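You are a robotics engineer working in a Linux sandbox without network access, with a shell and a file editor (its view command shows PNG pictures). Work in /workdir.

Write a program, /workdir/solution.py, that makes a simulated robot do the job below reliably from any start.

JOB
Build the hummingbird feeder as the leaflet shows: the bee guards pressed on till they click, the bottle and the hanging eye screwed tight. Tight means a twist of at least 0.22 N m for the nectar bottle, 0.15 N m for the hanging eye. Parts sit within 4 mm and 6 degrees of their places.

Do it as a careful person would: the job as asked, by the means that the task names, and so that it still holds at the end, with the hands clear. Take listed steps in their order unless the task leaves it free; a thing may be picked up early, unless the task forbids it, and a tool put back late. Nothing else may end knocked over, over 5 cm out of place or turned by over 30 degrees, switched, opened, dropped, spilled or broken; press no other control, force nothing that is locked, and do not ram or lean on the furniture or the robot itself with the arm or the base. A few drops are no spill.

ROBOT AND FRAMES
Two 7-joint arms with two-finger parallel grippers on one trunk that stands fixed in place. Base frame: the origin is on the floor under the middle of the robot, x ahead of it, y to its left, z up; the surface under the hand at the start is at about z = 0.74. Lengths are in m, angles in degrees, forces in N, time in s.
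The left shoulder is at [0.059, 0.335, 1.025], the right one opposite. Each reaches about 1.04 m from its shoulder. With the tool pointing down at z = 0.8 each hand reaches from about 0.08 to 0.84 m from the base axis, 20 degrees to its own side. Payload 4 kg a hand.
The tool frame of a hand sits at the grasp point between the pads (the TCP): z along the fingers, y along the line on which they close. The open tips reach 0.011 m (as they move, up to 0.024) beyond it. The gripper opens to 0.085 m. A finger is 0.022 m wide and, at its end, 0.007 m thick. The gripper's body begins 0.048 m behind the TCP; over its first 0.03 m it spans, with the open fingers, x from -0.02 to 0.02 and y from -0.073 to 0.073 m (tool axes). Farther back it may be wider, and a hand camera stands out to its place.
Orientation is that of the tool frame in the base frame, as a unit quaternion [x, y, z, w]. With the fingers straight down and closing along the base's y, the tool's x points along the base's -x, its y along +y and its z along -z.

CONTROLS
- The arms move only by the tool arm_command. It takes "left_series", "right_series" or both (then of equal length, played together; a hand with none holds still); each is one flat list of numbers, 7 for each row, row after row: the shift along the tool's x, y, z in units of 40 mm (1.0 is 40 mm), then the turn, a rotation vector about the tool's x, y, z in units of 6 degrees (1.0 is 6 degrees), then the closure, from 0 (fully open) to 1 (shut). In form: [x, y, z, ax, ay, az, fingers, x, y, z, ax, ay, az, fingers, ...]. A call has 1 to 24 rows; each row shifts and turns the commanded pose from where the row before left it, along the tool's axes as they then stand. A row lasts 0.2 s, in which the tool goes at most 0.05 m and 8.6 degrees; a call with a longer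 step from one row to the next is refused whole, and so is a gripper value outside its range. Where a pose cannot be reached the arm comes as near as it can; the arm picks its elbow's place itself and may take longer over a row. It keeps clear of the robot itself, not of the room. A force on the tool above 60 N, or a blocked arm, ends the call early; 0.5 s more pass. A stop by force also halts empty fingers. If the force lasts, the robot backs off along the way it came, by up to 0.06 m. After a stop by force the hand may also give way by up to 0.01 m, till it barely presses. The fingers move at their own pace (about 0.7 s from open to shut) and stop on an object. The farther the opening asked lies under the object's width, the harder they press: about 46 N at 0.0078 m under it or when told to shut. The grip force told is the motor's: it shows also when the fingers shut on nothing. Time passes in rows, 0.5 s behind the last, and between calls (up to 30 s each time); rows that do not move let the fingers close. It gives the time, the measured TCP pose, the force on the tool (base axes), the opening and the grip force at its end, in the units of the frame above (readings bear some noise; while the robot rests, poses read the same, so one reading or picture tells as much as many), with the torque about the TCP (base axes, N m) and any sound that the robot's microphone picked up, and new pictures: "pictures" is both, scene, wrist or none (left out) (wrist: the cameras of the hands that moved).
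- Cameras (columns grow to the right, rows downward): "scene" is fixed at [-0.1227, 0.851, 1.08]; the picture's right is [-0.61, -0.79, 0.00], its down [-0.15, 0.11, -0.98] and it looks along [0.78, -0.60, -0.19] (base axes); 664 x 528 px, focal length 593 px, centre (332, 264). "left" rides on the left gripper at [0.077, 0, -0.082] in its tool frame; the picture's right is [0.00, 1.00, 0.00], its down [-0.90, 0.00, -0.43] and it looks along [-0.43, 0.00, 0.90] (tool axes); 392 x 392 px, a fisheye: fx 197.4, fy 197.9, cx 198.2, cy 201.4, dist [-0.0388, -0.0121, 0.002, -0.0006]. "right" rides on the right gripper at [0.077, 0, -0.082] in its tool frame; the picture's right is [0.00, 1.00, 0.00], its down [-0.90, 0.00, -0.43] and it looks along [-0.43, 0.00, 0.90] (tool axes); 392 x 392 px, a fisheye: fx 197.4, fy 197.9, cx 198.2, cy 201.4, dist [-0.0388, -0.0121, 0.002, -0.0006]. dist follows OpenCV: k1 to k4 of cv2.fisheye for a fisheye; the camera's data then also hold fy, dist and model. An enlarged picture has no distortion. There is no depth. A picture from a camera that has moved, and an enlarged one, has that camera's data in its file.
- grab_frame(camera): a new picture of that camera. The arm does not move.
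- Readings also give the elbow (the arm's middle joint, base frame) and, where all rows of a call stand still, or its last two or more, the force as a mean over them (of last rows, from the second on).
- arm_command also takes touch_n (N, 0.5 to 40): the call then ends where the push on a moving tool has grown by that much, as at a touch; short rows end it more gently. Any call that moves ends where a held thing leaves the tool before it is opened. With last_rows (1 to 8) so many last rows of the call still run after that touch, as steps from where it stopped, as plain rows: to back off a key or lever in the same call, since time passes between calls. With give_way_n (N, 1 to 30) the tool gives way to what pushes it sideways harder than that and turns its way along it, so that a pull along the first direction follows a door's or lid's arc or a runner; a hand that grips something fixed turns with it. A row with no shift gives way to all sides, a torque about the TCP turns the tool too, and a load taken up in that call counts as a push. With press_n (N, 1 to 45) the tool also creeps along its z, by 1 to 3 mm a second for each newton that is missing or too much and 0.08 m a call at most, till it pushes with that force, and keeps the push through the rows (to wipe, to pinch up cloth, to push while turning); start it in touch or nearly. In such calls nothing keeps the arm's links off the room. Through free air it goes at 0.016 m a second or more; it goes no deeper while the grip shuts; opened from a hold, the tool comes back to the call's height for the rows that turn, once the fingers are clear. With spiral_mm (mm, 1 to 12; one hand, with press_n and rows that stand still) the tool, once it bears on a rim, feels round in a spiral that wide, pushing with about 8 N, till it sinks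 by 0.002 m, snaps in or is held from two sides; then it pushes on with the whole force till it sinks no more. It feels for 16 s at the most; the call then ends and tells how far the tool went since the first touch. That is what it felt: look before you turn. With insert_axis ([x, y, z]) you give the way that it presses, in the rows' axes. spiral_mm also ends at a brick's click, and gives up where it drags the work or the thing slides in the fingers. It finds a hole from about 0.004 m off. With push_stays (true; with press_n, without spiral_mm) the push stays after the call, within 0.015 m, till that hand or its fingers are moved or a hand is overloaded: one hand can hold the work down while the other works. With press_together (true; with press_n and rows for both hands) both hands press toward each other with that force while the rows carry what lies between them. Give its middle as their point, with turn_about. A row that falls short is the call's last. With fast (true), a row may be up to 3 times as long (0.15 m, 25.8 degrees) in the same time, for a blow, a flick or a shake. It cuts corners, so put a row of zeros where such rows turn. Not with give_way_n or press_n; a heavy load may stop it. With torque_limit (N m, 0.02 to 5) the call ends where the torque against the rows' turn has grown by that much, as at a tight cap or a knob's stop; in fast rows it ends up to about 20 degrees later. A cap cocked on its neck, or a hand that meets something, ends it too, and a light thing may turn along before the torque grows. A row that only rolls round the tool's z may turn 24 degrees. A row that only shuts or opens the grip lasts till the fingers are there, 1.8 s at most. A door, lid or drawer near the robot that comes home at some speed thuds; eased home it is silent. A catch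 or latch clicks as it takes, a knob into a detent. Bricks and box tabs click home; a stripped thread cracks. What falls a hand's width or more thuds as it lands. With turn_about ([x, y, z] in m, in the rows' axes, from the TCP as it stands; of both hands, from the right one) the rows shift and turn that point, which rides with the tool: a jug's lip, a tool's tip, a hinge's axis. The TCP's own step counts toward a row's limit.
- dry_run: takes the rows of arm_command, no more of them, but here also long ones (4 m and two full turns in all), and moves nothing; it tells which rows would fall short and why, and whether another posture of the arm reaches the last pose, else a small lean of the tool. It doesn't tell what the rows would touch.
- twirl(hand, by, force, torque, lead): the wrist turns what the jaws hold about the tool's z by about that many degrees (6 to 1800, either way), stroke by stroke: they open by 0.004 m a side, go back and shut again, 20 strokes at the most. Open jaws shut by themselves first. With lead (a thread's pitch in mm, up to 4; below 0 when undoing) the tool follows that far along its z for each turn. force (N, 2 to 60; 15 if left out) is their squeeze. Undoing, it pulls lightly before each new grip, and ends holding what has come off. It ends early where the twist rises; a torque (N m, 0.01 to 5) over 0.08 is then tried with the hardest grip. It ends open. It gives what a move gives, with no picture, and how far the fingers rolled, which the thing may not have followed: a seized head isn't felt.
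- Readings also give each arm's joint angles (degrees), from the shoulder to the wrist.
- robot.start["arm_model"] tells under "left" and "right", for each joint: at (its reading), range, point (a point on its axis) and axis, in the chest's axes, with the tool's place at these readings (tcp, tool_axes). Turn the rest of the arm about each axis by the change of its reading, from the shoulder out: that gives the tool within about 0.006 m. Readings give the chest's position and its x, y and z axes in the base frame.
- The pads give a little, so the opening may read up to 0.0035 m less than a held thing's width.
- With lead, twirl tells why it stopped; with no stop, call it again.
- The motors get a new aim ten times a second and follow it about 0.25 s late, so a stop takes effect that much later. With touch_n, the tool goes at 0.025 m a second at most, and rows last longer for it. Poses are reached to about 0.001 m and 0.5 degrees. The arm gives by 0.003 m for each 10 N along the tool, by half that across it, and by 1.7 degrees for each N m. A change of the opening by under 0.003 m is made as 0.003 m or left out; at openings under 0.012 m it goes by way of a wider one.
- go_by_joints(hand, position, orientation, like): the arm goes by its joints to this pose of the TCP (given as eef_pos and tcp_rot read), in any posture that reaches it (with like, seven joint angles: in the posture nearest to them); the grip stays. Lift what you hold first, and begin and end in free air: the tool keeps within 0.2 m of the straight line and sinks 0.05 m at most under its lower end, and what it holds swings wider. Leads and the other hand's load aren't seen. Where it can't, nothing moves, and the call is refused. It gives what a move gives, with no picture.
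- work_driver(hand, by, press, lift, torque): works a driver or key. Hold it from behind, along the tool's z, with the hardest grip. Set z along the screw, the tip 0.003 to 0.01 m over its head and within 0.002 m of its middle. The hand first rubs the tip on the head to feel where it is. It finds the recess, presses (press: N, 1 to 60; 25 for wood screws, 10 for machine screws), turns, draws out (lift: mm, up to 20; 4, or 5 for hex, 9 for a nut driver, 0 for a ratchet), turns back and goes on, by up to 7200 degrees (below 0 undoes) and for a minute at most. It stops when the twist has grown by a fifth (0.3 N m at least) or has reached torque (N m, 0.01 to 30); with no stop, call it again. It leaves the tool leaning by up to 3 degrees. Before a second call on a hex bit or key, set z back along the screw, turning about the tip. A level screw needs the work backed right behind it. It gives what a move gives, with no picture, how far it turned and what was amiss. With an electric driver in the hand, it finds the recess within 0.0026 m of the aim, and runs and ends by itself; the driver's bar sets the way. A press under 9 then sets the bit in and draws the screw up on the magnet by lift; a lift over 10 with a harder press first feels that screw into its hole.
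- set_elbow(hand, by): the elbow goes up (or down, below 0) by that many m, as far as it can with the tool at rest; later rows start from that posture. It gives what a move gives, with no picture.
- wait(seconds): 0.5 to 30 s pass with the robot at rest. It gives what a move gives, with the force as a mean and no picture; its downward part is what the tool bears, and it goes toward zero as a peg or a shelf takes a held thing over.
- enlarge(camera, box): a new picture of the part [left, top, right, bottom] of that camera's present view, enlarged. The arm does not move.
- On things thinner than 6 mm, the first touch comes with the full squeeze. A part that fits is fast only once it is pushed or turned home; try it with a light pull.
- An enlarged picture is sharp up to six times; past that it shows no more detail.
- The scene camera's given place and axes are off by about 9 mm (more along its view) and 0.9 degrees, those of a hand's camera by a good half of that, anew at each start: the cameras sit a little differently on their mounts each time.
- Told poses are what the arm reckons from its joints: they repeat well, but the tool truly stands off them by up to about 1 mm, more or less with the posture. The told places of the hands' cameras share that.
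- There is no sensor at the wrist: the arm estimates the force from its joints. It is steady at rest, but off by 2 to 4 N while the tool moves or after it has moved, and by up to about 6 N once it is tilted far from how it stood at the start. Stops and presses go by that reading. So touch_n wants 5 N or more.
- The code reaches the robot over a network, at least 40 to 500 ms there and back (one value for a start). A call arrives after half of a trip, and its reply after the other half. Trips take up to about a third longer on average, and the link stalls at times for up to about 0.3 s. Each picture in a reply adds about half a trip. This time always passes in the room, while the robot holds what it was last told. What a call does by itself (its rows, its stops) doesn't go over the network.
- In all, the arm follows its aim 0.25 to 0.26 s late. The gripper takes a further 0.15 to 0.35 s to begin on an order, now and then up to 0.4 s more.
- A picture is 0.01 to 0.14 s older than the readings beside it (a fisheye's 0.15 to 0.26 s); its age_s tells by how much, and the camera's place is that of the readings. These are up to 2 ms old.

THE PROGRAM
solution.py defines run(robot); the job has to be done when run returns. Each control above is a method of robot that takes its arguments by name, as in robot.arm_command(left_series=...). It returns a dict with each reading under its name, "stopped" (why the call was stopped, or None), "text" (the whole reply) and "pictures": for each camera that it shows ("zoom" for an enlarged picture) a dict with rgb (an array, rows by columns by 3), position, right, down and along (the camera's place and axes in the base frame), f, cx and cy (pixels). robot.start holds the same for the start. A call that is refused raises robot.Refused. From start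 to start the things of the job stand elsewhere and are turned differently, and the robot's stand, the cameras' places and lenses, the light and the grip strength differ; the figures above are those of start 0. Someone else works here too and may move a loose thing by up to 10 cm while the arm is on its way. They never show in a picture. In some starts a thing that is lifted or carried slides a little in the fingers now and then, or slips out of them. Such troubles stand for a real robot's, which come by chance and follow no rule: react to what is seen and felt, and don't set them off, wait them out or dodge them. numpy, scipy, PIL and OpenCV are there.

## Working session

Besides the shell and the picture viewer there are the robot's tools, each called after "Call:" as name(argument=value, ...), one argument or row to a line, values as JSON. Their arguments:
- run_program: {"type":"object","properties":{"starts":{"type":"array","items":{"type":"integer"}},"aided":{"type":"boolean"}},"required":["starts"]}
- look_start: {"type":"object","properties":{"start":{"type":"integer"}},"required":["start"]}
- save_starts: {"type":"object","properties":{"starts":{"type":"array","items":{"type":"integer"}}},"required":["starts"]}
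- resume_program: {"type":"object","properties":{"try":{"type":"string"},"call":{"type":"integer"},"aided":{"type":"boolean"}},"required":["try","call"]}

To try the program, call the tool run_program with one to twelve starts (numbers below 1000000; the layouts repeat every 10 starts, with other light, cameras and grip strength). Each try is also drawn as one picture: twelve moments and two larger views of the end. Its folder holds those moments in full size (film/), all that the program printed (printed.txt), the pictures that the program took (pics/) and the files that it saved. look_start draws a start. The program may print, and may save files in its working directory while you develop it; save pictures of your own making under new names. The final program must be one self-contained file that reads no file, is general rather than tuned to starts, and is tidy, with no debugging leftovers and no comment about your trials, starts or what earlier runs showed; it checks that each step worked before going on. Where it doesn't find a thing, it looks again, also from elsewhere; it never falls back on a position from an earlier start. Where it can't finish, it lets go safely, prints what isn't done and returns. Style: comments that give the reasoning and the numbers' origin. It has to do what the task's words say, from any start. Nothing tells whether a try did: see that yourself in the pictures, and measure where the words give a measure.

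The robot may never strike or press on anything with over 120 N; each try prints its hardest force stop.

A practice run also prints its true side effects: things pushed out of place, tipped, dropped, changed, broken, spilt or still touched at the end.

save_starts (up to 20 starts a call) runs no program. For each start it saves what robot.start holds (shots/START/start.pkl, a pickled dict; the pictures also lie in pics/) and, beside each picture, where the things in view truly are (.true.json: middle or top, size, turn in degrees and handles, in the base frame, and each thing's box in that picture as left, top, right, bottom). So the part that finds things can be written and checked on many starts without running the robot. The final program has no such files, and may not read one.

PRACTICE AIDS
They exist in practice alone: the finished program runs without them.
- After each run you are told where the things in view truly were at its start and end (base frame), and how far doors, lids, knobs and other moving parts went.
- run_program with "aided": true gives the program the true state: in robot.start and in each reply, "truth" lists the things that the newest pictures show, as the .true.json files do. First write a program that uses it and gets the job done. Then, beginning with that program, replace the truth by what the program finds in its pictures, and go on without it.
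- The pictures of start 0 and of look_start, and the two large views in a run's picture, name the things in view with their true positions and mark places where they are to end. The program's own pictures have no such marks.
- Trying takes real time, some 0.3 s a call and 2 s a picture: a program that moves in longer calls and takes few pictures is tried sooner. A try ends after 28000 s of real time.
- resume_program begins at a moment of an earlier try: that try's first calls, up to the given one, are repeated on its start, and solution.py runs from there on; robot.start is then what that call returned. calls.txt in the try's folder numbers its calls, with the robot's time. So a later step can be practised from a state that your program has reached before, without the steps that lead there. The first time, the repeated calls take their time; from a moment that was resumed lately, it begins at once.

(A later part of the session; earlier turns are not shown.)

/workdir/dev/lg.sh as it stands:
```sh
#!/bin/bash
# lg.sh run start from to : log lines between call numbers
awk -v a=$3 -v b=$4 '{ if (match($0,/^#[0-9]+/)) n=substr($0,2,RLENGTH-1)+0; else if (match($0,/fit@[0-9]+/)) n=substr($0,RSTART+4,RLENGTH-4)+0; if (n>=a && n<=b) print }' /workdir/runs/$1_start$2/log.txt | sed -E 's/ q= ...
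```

Call:
run_program(
  starts=[92,93,94,95,96,97,98,99,100,101,102,103],
  aided=true,
)

```text
start 92: the program ran to its end; ended at 959 s after 714 calls; force stops 0; side effects: none; picture: runs/023_start92/film.png
truly, at the start (base frame, m): feeder base middle [0.749, 0.257, 0.767], turned 78.0 degrees; perch ring middle [0.663, 0.594, 0.747], turned -72.0 degrees; gasket middle [0.531, 0.283, 0.743], turned 111.0 degrees; feeder flower middle [0.618, -0.018, 0.747], turned -31.0 degrees; feeder flower middle [0.668, 0.135, 0.747], turned -19.0 degrees; feeder flower middle [0.54, -0.031, 0.747], turned -40.0 degrees; feeder flower middle [0.892, 0.005, 0.747], turned -42.0 degrees; feeder flower middle [0.672, -0.077, 0.747], turned 163.0 degrees; ant moat middle [0.73, -0.224, 0.75], turned -21.0 degrees; bee guard middle [0.503, 0.147, 0.747], turned 48.0 degrees; bee guard middle [0.541, 0.144, 0.747], turned -100.0 degrees; bee guard middle [0.726, -0.067, 0.747], turned -117.0 degrees; bee guard middle [0.792, 0.054, 0.747], turned 92.0 degrees; bee guard middle [0.583, -0.212, 0.747], turned -7.0 degrees; nectar bottle middle [0.607, 0.267, 0.769], turned -86.0 degrees; hanging eye middle [0.637, -0.259, 0.748], turned 25.0 degrees
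truly, at the end (base frame, m): feeder base middle [0.712, 0.259, 0.767], turned 40.0 degrees; perch ring middle [0.702, 0.256, 0.771], turned -104.0 degrees; gasket middle [0.711, 0.259, 0.773], turned -119.0 degrees; feeder flower middle [0.668, 0.27, 0.777], turned -32.0 degrees; feeder flower middle [0.687, 0.219, 0.777], turned 114.0 degrees; feeder flower middle [0.709, 0.304, 0.777], turned -111.0 degrees; feeder flower middle [0.755, 0.276, 0.777], turned -168.0 degrees; feeder flower middle [0.742, 0.224, 0.777], turned -172.0 degrees; ant moat middle [0.712, 0.258, 0.901], turned -22.0 degrees; bee guard middle [0.688, 0.22, 0.792], turned 7.0 degrees; bee guard middle [0.742, 0.223, 0.792], turned -150.0 degrees; bee guard middle [0.755, 0.276, 0.792], turned -151.0 degrees; bee guard middle [0.709, 0.305, 0.792], turned 42.0 degrees; bee guard middle [0.667, 0.27, 0.792], turned -9.0 degrees; nectar bottle middle [0.712, 0.259, 0.848], turned -172.0 degrees; hanging eye middle [0.637, -0.259, 0.748], turned 25.0 degrees
perch ring: stopped in row 4 (left hand): the held thing left the tool; the commanded pose is now the measured one
perch ring: CHAOS 3/18 hand 0.331 from base; [0.695, 0.55, 0.747] tilt 0 r=0.298
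gasket: CHAOS 4/15 hand 0.089 from base; [0.592, 0.263, 0.758] tilt 55 r=0.105
gasket: the gasket that fell is still missing
gasket: the fingers missed the gasket
ant moat: stopped in row 5 (left hand): the held thing left the tool; the commanded pose is now the measured one
ant moat: the feeder is not where it was
ant moat: the feeder is not where it was
ant moat: the feeder is not where it was
ant moat: the feeder is not where it was
ant moat: the feeder is not where it was
ant moat: the feeder is not where it was
Not done: ant moat, hanging eye

start 93: the program ran to its end; ended at 398 s after 280 calls; force stops 0; side effects: none; picture: runs/023_start93/film.png
truly, at the start (base frame, m): feeder base middle [0.748, 0.214, 0.767], turned 87.0 degrees; perch ring middle [0.608, 0.479, 0.747], turned 81.0 degrees; gasket middle [0.595, 0.206, 0.743], turned 160.0 degrees; feeder flower middle [0.562, 0.268, 0.747], turned -116.0 degrees; feeder flower middle [0.739, -0.105, 0.747], turned 84.0 degrees; feeder flower middle [0.635, 0.1, 0.747], turned 102.0 degrees; feeder flower middle [0.518, -0.289, 0.747], turned -133.0 degrees; feeder flower middle [0.795, -0.204, 0.747], turned -172.0 degrees; ant moat middle [0.562, 0.09, 0.75], turned -48.0 degrees; bee guard middle [0.476, 0.326, 0.747], turned -58.0 degrees; bee guard middle [0.529, -0.105, 0.747], turned 63.0 degrees; bee guard middle [0.729, -0.156, 0.747], turned 90.0 degrees; bee guard middle [0.604, -0.186, 0.747], turned 173.0 degrees; bee guard middle [0.6, -0.254, 0.747], turned 95.0 degrees; nectar bottle middle [0.769, 0.032, 0.769], turned 71.0 degrees; hanging eye middle [0.672, -0.126, 0.748], turned 82.0 degrees
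truly, at the end (base frame, m): feeder base middle [0.692, 0.225, 0.767], turned 88.0 degrees; perch ring middle [0.692, 0.224, 0.755], turned 16.0 degrees; gasket middle [0.693, 0.225, 0.773], turned 153.0 degrees; feeder flower middle [0.739, 0.224, 0.777], turned -129.0 degrees; feeder flower middle [0.708, 0.269, 0.777], turned 159.0 degrees; feeder flower middle [0.656, 0.254, 0.777], turned 16.0 degrees; feeder flower middle [0.654, 0.2, 0.777], turned -55.0 degrees; feeder flower middle [0.795, -0.204, 0.747], turned -172.0 degrees; ant moat middle [0.562, 0.09, 0.75], turned -48.0 degrees; bee guard middle [0.476, 0.326, 0.747], turned -58.0 degrees; bee guard middle [0.529, -0.105, 0.747], turned 63.0 degrees; bee guard middle [0.729, -0.156, 0.747], turned 90.0 degrees; bee guard middle [0.604, -0.186, 0.747], turned 173.0 degrees; bee guard middle [0.6, -0.254, 0.747], turned 95.0 degrees; nectar bottle middle [0.669, -0.069, 0.769], turned 158.0 degrees; hanging eye middle [0.672, -0.126, 0.748], turned 82.0 degrees
perch ring: CHAOS 21/42 hand 0.219 from base; [0.626, 0.025, 0.816] tilt 16 r=0.226
flower: the right hand was held up
flower: the right hand was held up
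flower: the right hand was held up
flower: the right hand was held up
flower: the right hand was held up
flower: the right hand was held up
flower: the right hand was held up
Not done: flower, bee guard, nectar bottle, ant moat, hanging eye

start 94: the program ran to its end; ended at 1122 s after 821 calls; force stops 0; side effects: none; picture: runs/023_start94/film.png
truly, at the start (base frame, m): feeder base middle [0.756, 0.242, 0.767], turned 43.0 degrees; perch ring middle [0.704, 0.548, 0.747], turned -25.0 degrees; gasket middle [0.503, 0.443, 0.743], turned 20.0 degrees; feeder flower middle [0.518, -0.117, 0.747], turned -110.0 degrees; feeder flower middle [0.535, 0.248, 0.747], turned -134.0 degrees; feeder flower middle [0.746, 0.083, 0.747], turned -112.0 degrees; feeder flower middle [0.609, 0.059, 0.747], turned 142.0 degrees; feeder flower middle [0.689, 0.009, 0.747], turned 64.0 degrees; ant moat middle [0.652, -0.075, 0.75], turned -63.0 degrees; bee guard middle [0.596, 0.227, 0.747], turned 136.0 degrees; bee guard middle [0.688, 0.078, 0.747], turned 162.0 degrees; bee guard middle [0.719, -0.069, 0.747], turned 5.0 degrees; bee guard middle [0.865, -0.049, 0.747], turned -87.0 degrees; bee guard middle [0.787, -0.055, 0.747], turned 29.0 degrees; nectar bottle middle [0.484, 0.154, 0.769], turned 6.0 degrees; hanging eye middle [0.545, 0.025, 0.748], turned 69.0 degrees
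truly, at the end (base frame, m): feeder base middle [0.698, 0.239, 0.767], turned -48.0 degrees; perch ring middle [0.699, 0.239, 0.755], turned -116.0 degrees; gasket middle [0.698, 0.239, 0.773], turned -12.0 degrees; feeder flower middle [0.658, 0.262, 0.777], turned -119.0 degrees; feeder flower middle [0.744, 0.244, 0.777], turned 118.0 degrees; feeder flower middle [0.716, 0.196, 0.777], turned -99.0 degrees; feeder flower middle [0.665, 0.208, 0.777], turned 23.0 degrees; feeder flower middle [0.707, 0.283, 0.777], turned -38.0 degrees; ant moat middle [0.697, 0.238, 0.901], turned -129.0 degrees; bee guard middle [0.708, 0.284, 0.792], turned 159.0 degrees; bee guard middle [0.717, 0.196, 0.792], turned 95.0 degrees; bee guard middle [0.744, 0.243, 0.792], turned -62.0 degrees; bee guard middle [0.664, 0.208, 0.792], turned -139.0 degrees; bee guard middle [0.658, 0.262, 0.792], turned -119.0 degrees; nectar bottle middle [0.698, 0.239, 0.848], turned 48.0 degrees; hanging eye middle [0.698, 0.239, 0.933], turned -129.0 degrees
perch ring: CHAOS 4/10 hand 0.207 from base; [0.651, 0.427, 0.748] tilt 88 r=0.212; [0.688, 0.078, 0.747] tilt 0 r=0.177
bee guard: CHAOS 10/16 hand 0.064 from base; [0.617, 0.218, 0.748] tilt 90 r=0.085; [0.651, 0.258, 0.792] tilt 0 r=0.045
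nectar bottle: CHAOS 20/36 hand 0.268 from base; [0.653, 0.513, 0.812] tilt 0 r=0.264
hanging eye: CHAOS 15/29 hand 0.020 from base; [0.769, 0.095, 0.748] tilt 105 r=0.164
The feeder is built.

start 95: the program ran to its end; ended at 563 s after 456 calls; force stops 0; side effects: none; picture: runs/023_start95/film.png
truly, at the start (base frame, m): feeder base middle [0.686, 0.282, 0.767], turned -66.0 degrees; perch ring middle [0.702, 0.535, 0.747], turned -28.0 degrees; gasket middle [0.533, 0.35, 0.743], turned -172.0 degrees; feeder flower middle [0.537, 0.188, 0.747], turned -174.0 degrees; feeder flower middle [0.505, 0.281, 0.747], turned 6.0 degrees; feeder flower middle [0.57, -0.253, 0.747], turned -72.0 degrees; feeder flower middle [0.684, -0.283, 0.747], turned -26.0 degrees; feeder flower middle [0.574, 0.073, 0.747], turned -89.0 degrees; ant moat middle [0.543, -0.153, 0.75], turned 108.0 degrees; bee guard middle [0.798, 0.122, 0.747], turned 131.0 degrees; bee guard middle [0.601, -0.093, 0.747], turned 39.0 degrees; bee guard middle [0.674, -0.014, 0.747], turned 41.0 degrees; bee guard middle [0.725, -0.126, 0.747], turned 147.0 degrees; bee guard middle [0.508, -0.299, 0.747], turned -51.0 degrees; nectar bottle middle [0.693, 0.093, 0.769], turned -33.0 degrees; hanging eye middle [0.831, -0.112, 0.748], turned 10.0 degrees
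truly, at the end (base frame, m): feeder base middle [0.575, 0.285, 0.767], turned -66.0 degrees; perch ring middle [0.575, 0.286, 0.755], turned 78.0 degrees; gasket middle [0.575, 0.285, 0.773], turned 138.0 degrees; feeder flower middle [0.599, 0.325, 0.777], turned -136.0 degrees; feeder flower middle [0.621, 0.276, 0.777], turned 6.0 degrees; feeder flower middle [0.58, 0.239, 0.777], turned -66.0 degrees; feeder flower middle [0.545, 0.32, 0.777], turned 6.0 degrees; feeder flower middle [0.533, 0.267, 0.777], turned -66.0 degrees; ant moat middle [0.543, -0.153, 0.75], turned 108.0 degrees; bee guard middle [0.798, 0.122, 0.747], turned 131.0 degrees; bee guard middle [0.601, -0.093, 0.747], turned 39.0 degrees; bee guard middle [0.599, 0.298, 0.777], turned -99.0 degrees; bee guard middle [0.725, -0.126, 0.747], turned 147.0 degrees; bee guard middle [0.508, -0.299, 0.747], turned -51.0 degrees; nectar bottle middle [0.693, 0.093, 0.769], turned -33.0 degrees; hanging eye middle [0.831, -0.112, 0.748], turned 10.0 degrees
perch ring: CHAOS 4/13 hand 0.061 from base; [0.694, 0.463, 0.747] tilt 0 r=0.181
gasket: CHAOS 1/7 hand 0.104 from base; [0.54, 0.365, 0.743] tilt 0 r=0.169
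bee guard: CHAOS 8/16 hand 0.018 from base; [0.708, 0.294, 0.777] tilt 180 r=0.027; [0.798, 0.122, 0.747] tilt 0 r=0.191
bee guard: the bee guard that fell is still missing
bee guard: the bee guard that fell is still missing
bee guard: the bee guard that fell is still missing
bee guard: the fingers missed the bee guard
bee guard: the bee guard that fell is still missing
bee guard: the bee guard that fell is still missing
Not done: bee guard, nectar bottle, ant moat, hanging eye

start 96: the program ran to its end; ended at 805 s after 489 calls; force stops 0; side effects: none; picture: runs/023_start96/film.png
truly, at the start (base frame, m): feeder base middle [0.672, 0.134, 0.767], turned 6.0 degrees; perch ring middle [0.702, 0.499, 0.747], turned 91.0 degrees; gasket middle [0.546, 0.281, 0.743], turned 102.0 degrees; feeder flower middle [0.532, -0.21, 0.747], turned 173.0 degrees; feeder flower middle [0.627, -0.385, 0.747], turned -6.0 degrees; feeder flower middle [0.769, -0.172, 0.747], turned -109.0 degrees; feeder flower middle [0.553, -0.312, 0.747], turned 106.0 degrees; feeder flower middle [0.933, -0.194, 0.747], turned -164.0 degrees; ant moat middle [0.537, 0.053, 0.75], turned -64.0 degrees; bee guard middle [0.705, -0.228, 0.747], turned -26.0 degrees; bee guard middle [0.561, -0.136, 0.747], turned -78.0 degrees; bee guard middle [0.693, 0.021, 0.747], turned -164.0 degrees; bee guard middle [0.657, -0.014, 0.747], turned -151.0 degrees; bee guard middle [0.658, -0.233, 0.747], turned 136.0 degrees; nectar bottle middle [0.528, -0.04, 0.769], turned -174.0 degrees; hanging eye middle [0.751, -0.073, 0.748], turned 42.0 degrees
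truly, at the end (base frame, m): feeder base middle [0.825, 0.585, 0.767], turned 9.0 degrees; perch ring middle [0.824, 0.587, 0.755], turned 7.0 degrees; gasket middle [0.825, 0.586, 0.773], turned 143.0 degrees; feeder flower middle [0.87, 0.578, 0.777], turned -135.0 degrees; feeder flower middle [0.813, 0.545, 0.777], turned 100.0 degrees; feeder flower middle [0.784, 0.564, 0.777], turned -62.0 degrees; feeder flower middle [0.792, 0.618, 0.777], turned 153.0 degrees; feeder flower middle [0.846, 0.627, 0.777], turned 153.0 degrees; ant moat middle [0.537, 0.053, 0.75], turned -64.0 degrees; bee guard middle [0.705, -0.228, 0.747], turned -26.0 degrees; bee guard middle [0.561, -0.136, 0.747], turned -78.0 degrees; bee guard middle [0.625, 0.335, 0.747], turned -164.0 degrees; bee guard middle [0.657, -0.014, 0.747], turned -151.0 degrees; bee guard middle [0.664, -0.235, 0.747], turned 137.0 degrees; nectar bottle middle [0.528, -0.04, 0.769], turned -174.0 degrees; hanging eye middle [0.751, -0.073, 0.748], turned 42.0 degrees
perch ring: CHAOS 9/22 hand 0.143 from base; [0.697, 0.233, 0.77] tilt 17 r=0.100
flower: CHAOS 5/13 hand 0.287 from base; [0.648, -0.208, 0.751] tilt 60 r=0.341; [0.626, 0.111, 0.777] tilt 0 r=0.047
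flower: CHAOS 9/16 hand 0.021 from base; [0.656, 0.093, 0.777] tilt 0 r=0.040; [0.626, 0.111, 0.777] tilt 0 r=0.046
flower: the flower is not where it was seen
flower: the flower that fell is still missing
flower: the flower that fell is still missing
flower: the flower that fell is still missing
flower: the flower that fell is still missing
flower: the flower that fell is still missing
Not done: flower, bee guard, nectar bottle, ant moat, hanging eye

start 97: the program ran to its end; ended at 1523 s after 991 calls; force stops 0; side effects: none; picture: runs/023_start97/film.png
truly, at the start (base frame, m): feeder base middle [0.749, 0.142, 0.767], turned 24.0 degrees; perch ring middle [0.686, 0.417, 0.747], turned -15.0 degrees; gasket middle [0.57, 0.147, 0.743], turned -119.0 degrees; feeder flower middle [0.602, 0.064, 0.747], turned 132.0 degrees; feeder flower middle [0.53, 0.071, 0.747], turned 110.0 degrees; feeder flower middle [0.823, -0.001, 0.747], turned -113.0 degrees; feeder flower middle [0.65, -0.276, 0.747], turned -7.0 degrees; feeder flower middle [0.591, -0.18, 0.747], turned -66.0 degrees; ant moat middle [0.659, -0.1, 0.75], turned 74.0 degrees; bee guard middle [0.595, 0.244, 0.747], turned -83.0 degrees; bee guard middle [0.581, -0.033, 0.747], turned 135.0 degrees; bee guard middle [0.546, -0.077, 0.747], turned -171.0 degrees; bee guard middle [0.72, -0.078, 0.747], turned 132.0 degrees; bee guard middle [0.656, -0.201, 0.747], turned -143.0 degrees; nectar bottle middle [0.764, -0.29, 0.769], turned 107.0 degrees; hanging eye middle [0.718, -0.001, 0.748], turned 26.0 degrees
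truly, at the end (base frame, m): feeder base middle [0.682, 0.163, 0.767], turned 25.0 degrees; perch ring middle [0.682, 0.164, 0.755], turned -45.0 degrees; gasket middle [0.682, 0.162, 0.773], turned -54.0 degrees; feeder flower middle [0.728, 0.169, 0.777], turned 97.0 degrees; feeder flower middle [0.649, 0.132, 0.777], turned 168.0 degrees; feeder flower middle [0.642, 0.185, 0.777], turned -118.0 degrees; feeder flower middle [0.691, 0.208, 0.777], turned -47.0 degrees; feeder flower middle [0.702, 0.122, 0.777], turned -46.0 degrees; ant moat middle [0.659, -0.1, 0.75], turned 74.0 degrees; bee guard middle [0.728, 0.168, 0.792], turned -74.0 degrees; bee guard middle [0.691, 0.208, 0.792], turned 142.0 degrees; bee guard middle [0.642, 0.185, 0.792], turned -134.0 degrees; bee guard middle [0.648, 0.131, 0.792], turned 110.0 degrees; bee guard middle [0.701, 0.121, 0.792], turned -116.0 degrees; nectar bottle middle [0.65, 0.02, 0.773], turned 171.0 degrees; hanging eye middle [0.718, -0.001, 0.748], turned 26.0 degrees
perch ring: CHAOS 1/5 hand 0.189 from base; [0.602, 0.064, 0.747] tilt 0 r=0.167; [0.53, 0.071, 0.747] tilt 0 r=0.231
perch ring: CHAOS 3/11 hand 0.131 from base; [0.709, 0.32, 0.747] tilt 0 r=0.183
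flower: CHAOS 7/10 hand 0.019 from base; [0.68, 0.13, 0.786] tilt 129 r=0.032; [0.823, -0.001, 0.747] tilt 0 r=0.219
flower: the flower is not where it was seen
nectar bottle: CHAOS 17/45 hand 0.043 from base; [0.648, 0.018, 0.774] tilt 99 r=0.147
nectar bottle: no nectar bottle is to be seen
nectar bottle: the nectar bottle that fell is still missing
nectar bottle: the nectar bottle that fell is still missing
nectar bottle: no nectar bottle is to be seen
nectar bottle: no nectar bottle is to be seen
nectar bottle: no nectar bottle is to be seen
Not done: nectar bottle, ant moat, hanging eye

start 98: the program ran to its end; ended at 1042 s after 770 calls; force stops 0; side effects: none; picture: runs/023_start98/film.png
truly, at the start (base frame, m): feeder base middle [0.714, 0.18, 0.767], turned -113.0 degrees; perch ring middle [0.716, 0.415, 0.747], turned -4.0 degrees; gasket middle [0.554, 0.389, 0.743], turned 96.0 degrees; feeder flower middle [0.762, -0.166, 0.747], turned 100.0 degrees; feeder flower middle [0.568, 0.052, 0.747], turned 164.0 degrees; feeder flower middle [0.541, 0.12, 0.747], turned 1.0 degrees; feeder flower middle [0.875, -0.25, 0.747], turned -42.0 degrees; feeder flower middle [0.653, -0.414, 0.747], turned -107.0 degrees; ant moat middle [0.583, -0.166, 0.75], turned 41.0 degrees; bee guard middle [0.717, -0.246, 0.747], turned -147.0 degrees; bee guard middle [0.637, -0.262, 0.747], turned 65.0 degrees; bee guard middle [0.814, -0.325, 0.747], turned 173.0 degrees; bee guard middle [0.505, -0.211, 0.747], turned 68.0 degrees; bee guard middle [0.559, -0.297, 0.747], turned 92.0 degrees; nectar bottle middle [0.751, -0.004, 0.769], turned -42.0 degrees; hanging eye middle [0.689, -0.167, 0.748], turned -79.0 degrees
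truly, at the end (base frame, m): feeder base middle [0.854, 0.594, 0.767], turned 80.0 degrees; perch ring middle [0.853, 0.594, 0.755], turned 156.0 degrees; gasket middle [0.855, 0.593, 0.773], turned 56.0 degrees; feeder flower middle [0.813, 0.574, 0.777], turned 8.0 degrees; feeder flower middle [0.822, 0.626, 0.777], turned 9.0 degrees; feeder flower middle [0.899, 0.586, 0.777], turned 153.0 degrees; feeder flower middle [0.86, 0.548, 0.777], turned 151.0 degrees; feeder flower middle [0.876, 0.635, 0.777], turned -135.0 degrees; ant moat middle [0.854, 0.594, 0.901], turned 62.0 degrees; bee guard middle [0.876, 0.634, 0.792], turned 59.0 degrees; bee guard middle [0.899, 0.585, 0.792], turned -75.0 degrees; bee guard middle [0.822, 0.627, 0.792], turned 19.0 degrees; bee guard middle [0.813, 0.574, 0.792], turned -35.0 degrees; bee guard middle [0.86, 0.548, 0.792], turned -16.0 degrees; nectar bottle middle [0.854, 0.594, 0.848], turned 78.0 degrees; hanging eye middle [0.826, 0.54, 0.773], turned 173.0 degrees
gasket: CHAOS 4/14 hand 0.096 from base; [0.599, 0.292, 0.743] tilt 0 r=0.135
hanging eye: CHAOS 22/58 hand 0.083 from base; [0.671, 0.118, 0.773] tilt 90 r=0.062
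hanging eye: the hanging eye that fell is still missing
hanging eye: the hanging eye that fell is still missing
hanging eye: the hanging eye that fell is still missing
hanging eye: the hanging eye that fell is still missing
hanging eye: the hanging eye that fell is still missing
hanging eye: the hanging eye that fell is still missing
Not done: hanging eye

start 99: the program ran to its end; ended at 1033 s after 573 calls; force stops 0; side effects: none; picture: runs/023_start99/film.png
truly, at the start (base frame, m): feeder base middle [0.69, 0.2, 0.767], turned -90.0 degrees; perch ring middle [0.743, 0.448, 0.747], turned 51.0 degrees; gasket middle [0.53, 0.447, 0.743], turned -104.0 degrees; feeder flower middle [0.522, 0.115, 0.747], turned -104.0 degrees; feeder flower middle [0.57, -0.306, 0.747], turned 89.0 degrees; feeder flower middle [0.848, -0.001, 0.747], turned -114.0 degrees; feeder flower middle [0.693, -0.205, 0.747], turned -10.0 degrees; feeder flower middle [0.566, -0.074, 0.747], turned 84.0 degrees; ant moat middle [0.528, 0.202, 0.75], turned 23.0 degrees; bee guard middle [0.663, -0.094, 0.747], turned 50.0 degrees; bee guard middle [0.826, 0.151, 0.747], turned -96.0 degrees; bee guard middle [0.589, 0.047, 0.747], turned 92.0 degrees; bee guard middle [0.566, 0.087, 0.747], turned -174.0 degrees; bee guard middle [0.576, 0.002, 0.747], turned -103.0 degrees; nectar bottle middle [0.726, 0.041, 0.769], turned 20.0 degrees; hanging eye middle [0.506, -0.038, 0.748], turned 137.0 degrees
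truly, at the end (base frame, m): feeder base middle [0.7, 0.195, 0.767], turned -137.0 degrees; perch ring middle [0.701, 0.195, 0.755], turned 9.0 degrees; gasket middle [0.699, 0.195, 0.773], turned 94.0 degrees; feeder flower middle [0.668, 0.228, 0.777], turned -137.0 degrees; feeder flower middle [0.722, 0.235, 0.777], turned 6.0 degrees; feeder flower middle [0.744, 0.186, 0.777], turned 152.0 degrees; feeder flower middle [0.657, 0.175, 0.777], turned 7.0 degrees; feeder flower middle [0.705, 0.15, 0.777], turned 81.0 degrees; ant moat middle [0.7, 0.195, 0.901], turned -15.0 degrees; bee guard middle [0.745, 0.186, 0.792], turned -33.0 degrees; bee guard middle [0.705, 0.149, 0.792], turned -178.0 degrees; bee guard middle [0.722, 0.235, 0.792], turned 24.0 degrees; bee guard middle [0.658, 0.175, 0.792], turned 125.0 degrees; bee guard middle [0.668, 0.228, 0.792], turned -141.0 degrees; nectar bottle middle [0.7, 0.195, 0.848], turned 4.0 degrees; hanging eye middle [0.699, 0.195, 0.933], turned -1.0 degrees
perch ring: CHAOS 9/14 hand 0.098 from base; [0.691, 0.201, 0.755] tilt 0 r=0.002
hanging eye: CHAOS 7/18 hand 0.249 from base; [0.569, -0.01, 0.748] tilt 105 r=0.241
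The feeder is built.

start 100: the program ran to its end; ended at 1169 s after 892 calls; force stops 0; side effects: none; picture: runs/023_start100/film.png
truly, at the start (base frame, m): feeder base middle [0.72, 0.257, 0.767], turned 91.0 degrees; perch ring middle [0.74, 0.492, 0.747], turned -136.0 degrees; gasket middle [0.534, 0.274, 0.743], turned 100.0 degrees; feeder flower middle [0.585, 0.01, 0.747], turned 26.0 degrees; feeder flower middle [0.715, -0.046, 0.747], turned 58.0 degrees; feeder flower middle [0.66, -0.252, 0.747], turned 138.0 degrees; feeder flower middle [0.551, -0.096, 0.747], turned 89.0 degrees; feeder flower middle [0.691, -0.178, 0.747], turned -15.0 degrees; ant moat middle [0.706, 0.077, 0.75], turned -106.0 degrees; bee guard middle [0.521, -0.144, 0.747], turned -50.0 degrees; bee guard middle [0.511, 0.224, 0.747], turned 60.0 degrees; bee guard middle [0.817, -0.052, 0.747], turned 140.0 degrees; bee guard middle [0.763, -0.11, 0.747], turned 180.0 degrees; bee guard middle [0.497, 0.055, 0.747], turned -147.0 degrees; nectar bottle middle [0.58, 0.196, 0.769], turned -86.0 degrees; hanging eye middle [0.636, -0.055, 0.748], turned -54.0 degrees
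truly, at the end (base frame, m): feeder base middle [0.714, 0.254, 0.767], turned -7.0 degrees; perch ring middle [0.712, 0.254, 0.755], turned 66.0 degrees; gasket middle [0.714, 0.255, 0.773], turned 59.0 degrees; feeder flower middle [0.691, 0.294, 0.777], turned -6.0 degrees; feeder flower middle [0.708, 0.208, 0.777], turned 138.0 degrees; feeder flower middle [0.755, 0.235, 0.777], turned 137.0 degrees; feeder flower middle [0.668, 0.245, 0.777], turned -6.0 degrees; feeder flower middle [0.744, 0.288, 0.777], turned -79.0 degrees; ant moat middle [0.714, 0.254, 0.901], turned 172.0 degrees; bee guard middle [0.708, 0.208, 0.792], turned -146.0 degrees; bee guard middle [0.691, 0.294, 0.792], turned -37.0 degrees; bee guard middle [0.668, 0.245, 0.792], turned 79.0 degrees; bee guard middle [0.745, 0.288, 0.792], turned 98.0 degrees; bee guard middle [0.755, 0.235, 0.792], turned 117.0 degrees; nectar bottle middle [0.714, 0.254, 0.848], turned 79.0 degrees; hanging eye middle [0.714, 0.254, 0.933], turned -165.0 degrees
gasket: CHAOS 4/15 hand 0.086 from base; [0.593, 0.26, 0.758] tilt 58 r=0.103
flower: CHAOS 4/13 hand 0.121 from base; [0.733, 0.114, 0.751] tilt 60 r=0.152; [0.585, 0.01, 0.747] tilt 0 r=0.275
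bee guard: CHAOS 5/14 hand 0.101 from base; [0.665, 0.232, 0.792] tilt 0 r=0.048; [0.748, 0.26, 0.792] tilt 0 r=0.046
nectar bottle: CHAOS 9/22 hand 0.030 from base; [0.649, 0.439, 0.769] tilt 90 r=0.186
hanging eye: CHAOS 19/55 hand 0.136 from base; [0.568, 0.1, 0.748] tilt 105 r=0.207
hanging eye: the fingers missed the hanging eye
The feeder is built.

start 101: the program ran to its end; ended at 429 s after 283 calls; force stops 0; side effects: none; picture: runs/023_start101/film.png
truly, at the start (base frame, m): feeder base middle [0.626, 0.237, 0.767], turned -2.0 degrees; perch ring middle [0.687, 0.497, 0.747], turned 41.0 degrees; gasket middle [0.59, 0.118, 0.743], turned -75.0 degrees; feeder flower middle [0.703, 0.107, 0.747], turned -171.0 degrees; feeder flower middle [0.547, -0.004, 0.747], turned -20.0 degrees; feeder flower middle [0.615, -0.274, 0.747], turned 170.0 degrees; feeder flower middle [0.709, -0.27, 0.747], turned -161.0 degrees; feeder flower middle [0.563, -0.123, 0.747], turned 166.0 degrees; ant moat middle [0.703, -0.202, 0.75], turned -178.0 degrees; bee guard middle [0.641, -0.226, 0.747], turned -74.0 degrees; bee guard middle [0.723, -0.077, 0.747], turned 175.0 degrees; bee guard middle [0.813, 0.177, 0.747], turned -59.0 degrees; bee guard middle [0.716, -0.139, 0.747], turned 88.0 degrees; bee guard middle [0.761, -0.083, 0.747], turned -113.0 degrees; nectar bottle middle [0.843, 0.014, 0.769], turned -118.0 degrees; hanging eye middle [0.611, 0.003, 0.748], turned 84.0 degrees
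truly, at the end (base frame, m): feeder base middle [0.72, 0.273, 0.767], turned -4.0 degrees; perch ring middle [0.72, 0.273, 0.755], turned 67.0 degrees; gasket middle [0.72, 0.278, 0.786], turned -92.0 degrees; feeder flower middle [0.703, 0.107, 0.747], turned -171.0 degrees; feeder flower middle [0.547, -0.004, 0.747], turned -20.0 degrees; feeder flower middle [0.615, -0.274, 0.747], turned 170.0 degrees; feeder flower middle [0.709, -0.27, 0.747], turned -161.0 degrees; feeder flower middle [0.563, -0.123, 0.747], turned 166.0 degrees; ant moat middle [0.703, -0.202, 0.75], turned -178.0 degrees; bee guard middle [0.641, -0.226, 0.747], turned -74.0 degrees; bee guard middle [0.723, -0.077, 0.747], turned 175.0 degrees; bee guard middle [0.813, 0.177, 0.747], turned -59.0 degrees; bee guard middle [0.716, -0.139, 0.747], turned 88.0 degrees; bee guard middle [0.761, -0.083, 0.747], turned -113.0 degrees; nectar bottle middle [0.843, 0.014, 0.769], turned -118.0 degrees; hanging eye middle [0.611, 0.003, 0.748], turned 84.0 degrees
perch ring: CHAOS 3/11 hand 0.176 from base; [0.671, 0.422, 0.747] tilt 0 r=0.191
gasket: stopped in row 3 (left hand): the held thing left the tool; the commanded pose is now the measured one
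gasket: stopped in row 1 (left hand): the held thing left the tool; the commanded pose is now the measured one
gasket: it does not sit right
gasket: the gasket is not where it was seen
gasket: the gasket that fell is still missing
gasket: the gasket that fell is still missing
gasket: the gasket that fell is still missing
Not done: gasket, flower, bee guard, nectar bottle, ant moat, hanging eye

start 102: the program ran to its end; ended at 459 s after 501 calls; force stops 0; side effects: none; picture: runs/023_start102/film.png
truly, at the start (base frame, m): feeder base middle [0.749, 0.257, 0.767], turned 78.0 degrees; perch ring middle [0.663, 0.594, 0.747], turned -72.0 degrees; gasket middle [0.531, 0.283, 0.743], turned 111.0 degrees; feeder flower middle [0.618, -0.018, 0.747], turned -31.0 degrees; feeder flower middle [0.668, 0.135, 0.747], turned -19.0 degrees; feeder flower middle [0.54, -0.031, 0.747], turned -40.0 degrees; feeder flower middle [0.892, 0.005, 0.747], turned -42.0 degrees; feeder flower middle [0.672, -0.077, 0.747], turned 163.0 degrees; ant moat middle [0.73, -0.224, 0.75], turned -21.0 degrees; bee guard middle [0.503, 0.147, 0.747], turned 48.0 degrees; bee guard middle [0.541, 0.144, 0.747], turned -100.0 degrees; bee guard middle [0.726, -0.067, 0.747], turned -117.0 degrees; bee guard middle [0.792, 0.054, 0.747], turned 92.0 degrees; bee guard middle [0.583, -0.212, 0.747], turned -7.0 degrees; nectar bottle middle [0.607, 0.267, 0.769], turned -86.0 degrees; hanging eye middle [0.637, -0.259, 0.748], turned 25.0 degrees
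truly, at the end (base frame, m): feeder base middle [0.749, 0.257, 0.767], turned 78.0 degrees; perch ring middle [0.694, 0.412, 0.812], turned -83.0 degrees; gasket middle [0.531, 0.283, 0.743], turned 111.0 degrees; feeder flower middle [0.618, -0.018, 0.747], turned -31.0 degrees; feeder flower middle [0.668, 0.135, 0.747], turned -19.0 degrees; feeder flower middle [0.54, -0.031, 0.747], turned -40.0 degrees; feeder flower middle [0.892, 0.005, 0.747], turned -42.0 degrees; feeder flower middle [0.672, -0.077, 0.747], turned 163.0 degrees; ant moat middle [0.73, -0.224, 0.75], turned -21.0 degrees; bee guard middle [0.503, 0.147, 0.747], turned 48.0 degrees; bee guard middle [0.541, 0.144, 0.747], turned -100.0 degrees; bee guard middle [0.726, -0.067, 0.747], turned -117.0 degrees; bee guard middle [0.792, 0.054, 0.747], turned 92.0 degrees; bee guard middle [0.583, -0.212, 0.747], turned -7.0 degrees; nectar bottle middle [0.637, 0.423, 0.812], turned -78.0 degrees; hanging eye middle [0.637, -0.259, 0.748], turned 25.0 degrees
perch ring: CHAOS 7/21 hand 0.183 from base; [0.694, 0.412, 0.812] tilt 45 r=0.163
perch ring: no perch ring is to be seen
perch ring: no perch ring is to be seen
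perch ring: no perch ring is to be seen
perch ring: no perch ring is to be seen
perch ring: no perch ring is to be seen
perch ring: no perch ring is to be seen
Not done: perch ring, gasket, flower, bee guard, nectar bottle, ant moat, hanging eye

start 103: the program ran to its end; ended at 339 s after 269 calls; force stops 0; side effects: none; picture: runs/023_start103/film.png
truly, at the start (base frame, m): feeder base middle [0.748, 0.214, 0.767], turned 87.0 degrees; perch ring middle [0.608, 0.479, 0.747], turned 81.0 degrees; gasket middle [0.595, 0.206, 0.743], turned 160.0 degrees; feeder flower middle [0.562, 0.268, 0.747], turned -116.0 degrees; feeder flower middle [0.739, -0.105, 0.747], turned 84.0 degrees; feeder flower middle [0.635, 0.1, 0.747], turned 102.0 degrees; feeder flower middle [0.518, -0.289, 0.747], turned -133.0 degrees; feeder flower middle [0.795, -0.204, 0.747], turned -172.0 degrees; ant moat middle [0.562, 0.09, 0.75], turned -48.0 degrees; bee guard middle [0.476, 0.326, 0.747], turned -58.0 degrees; bee guard middle [0.529, -0.105, 0.747], turned 63.0 degrees; bee guard middle [0.729, -0.156, 0.747], turned 90.0 degrees; bee guard middle [0.604, -0.186, 0.747], turned 173.0 degrees; bee guard middle [0.6, -0.254, 0.747], turned 95.0 degrees; nectar bottle middle [0.769, 0.032, 0.769], turned 71.0 degrees; hanging eye middle [0.672, -0.126, 0.748], turned 82.0 degrees
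truly, at the end (base frame, m): feeder base middle [0.692, 0.225, 0.767], turned 87.0 degrees; perch ring middle [0.693, 0.224, 0.755], turned 88.0 degrees; gasket middle [0.638, 0.104, 0.754], turned -167.0 degrees; feeder flower middle [0.562, 0.268, 0.747], turned -116.0 degrees; feeder flower middle [0.739, -0.105, 0.747], turned 84.0 degrees; feeder flower middle [0.648, 0.097, 0.747], turned 136.0 degrees; feeder flower middle [0.518, -0.289, 0.747], turned -133.0 degrees; feeder flower middle [0.795, -0.204, 0.747], turned -172.0 degrees; ant moat middle [0.562, 0.09, 0.75], turned -48.0 degrees; bee guard middle [0.476, 0.326, 0.747], turned -58.0 degrees; bee guard middle [0.529, -0.105, 0.747], turned 63.0 degrees; bee guard middle [0.729, -0.156, 0.747], turned 90.0 degrees; bee guard middle [0.604, -0.186, 0.747], turned 173.0 degrees; bee guard middle [0.6, -0.254, 0.747], turned 95.0 degrees; nectar bottle middle [0.535, 0.725, 0.812], turned -159.0 degrees; hanging eye middle [0.672, -0.126, 0.748], turned 82.0 degrees
perch ring: CHAOS 11/26 hand 0.208 from base; [0.667, 0.024, 0.769] tilt 90 r=0.208
gasket: CHAOS 5/14 hand 0.054 from base; [0.638, 0.104, 0.754] tilt 36 r=0.133
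gasket: the gasket is not where it was seen
gasket: the gasket is not where it was seen
gasket: the gasket is not where it was seen
gasket: the gasket is not where it was seen
gasket: the gasket is not where it was seen
gasket: the gasket is not where it was seen
Not done: gasket, flower, bee guard, nectar bottle, ant moat, hanging eye
```

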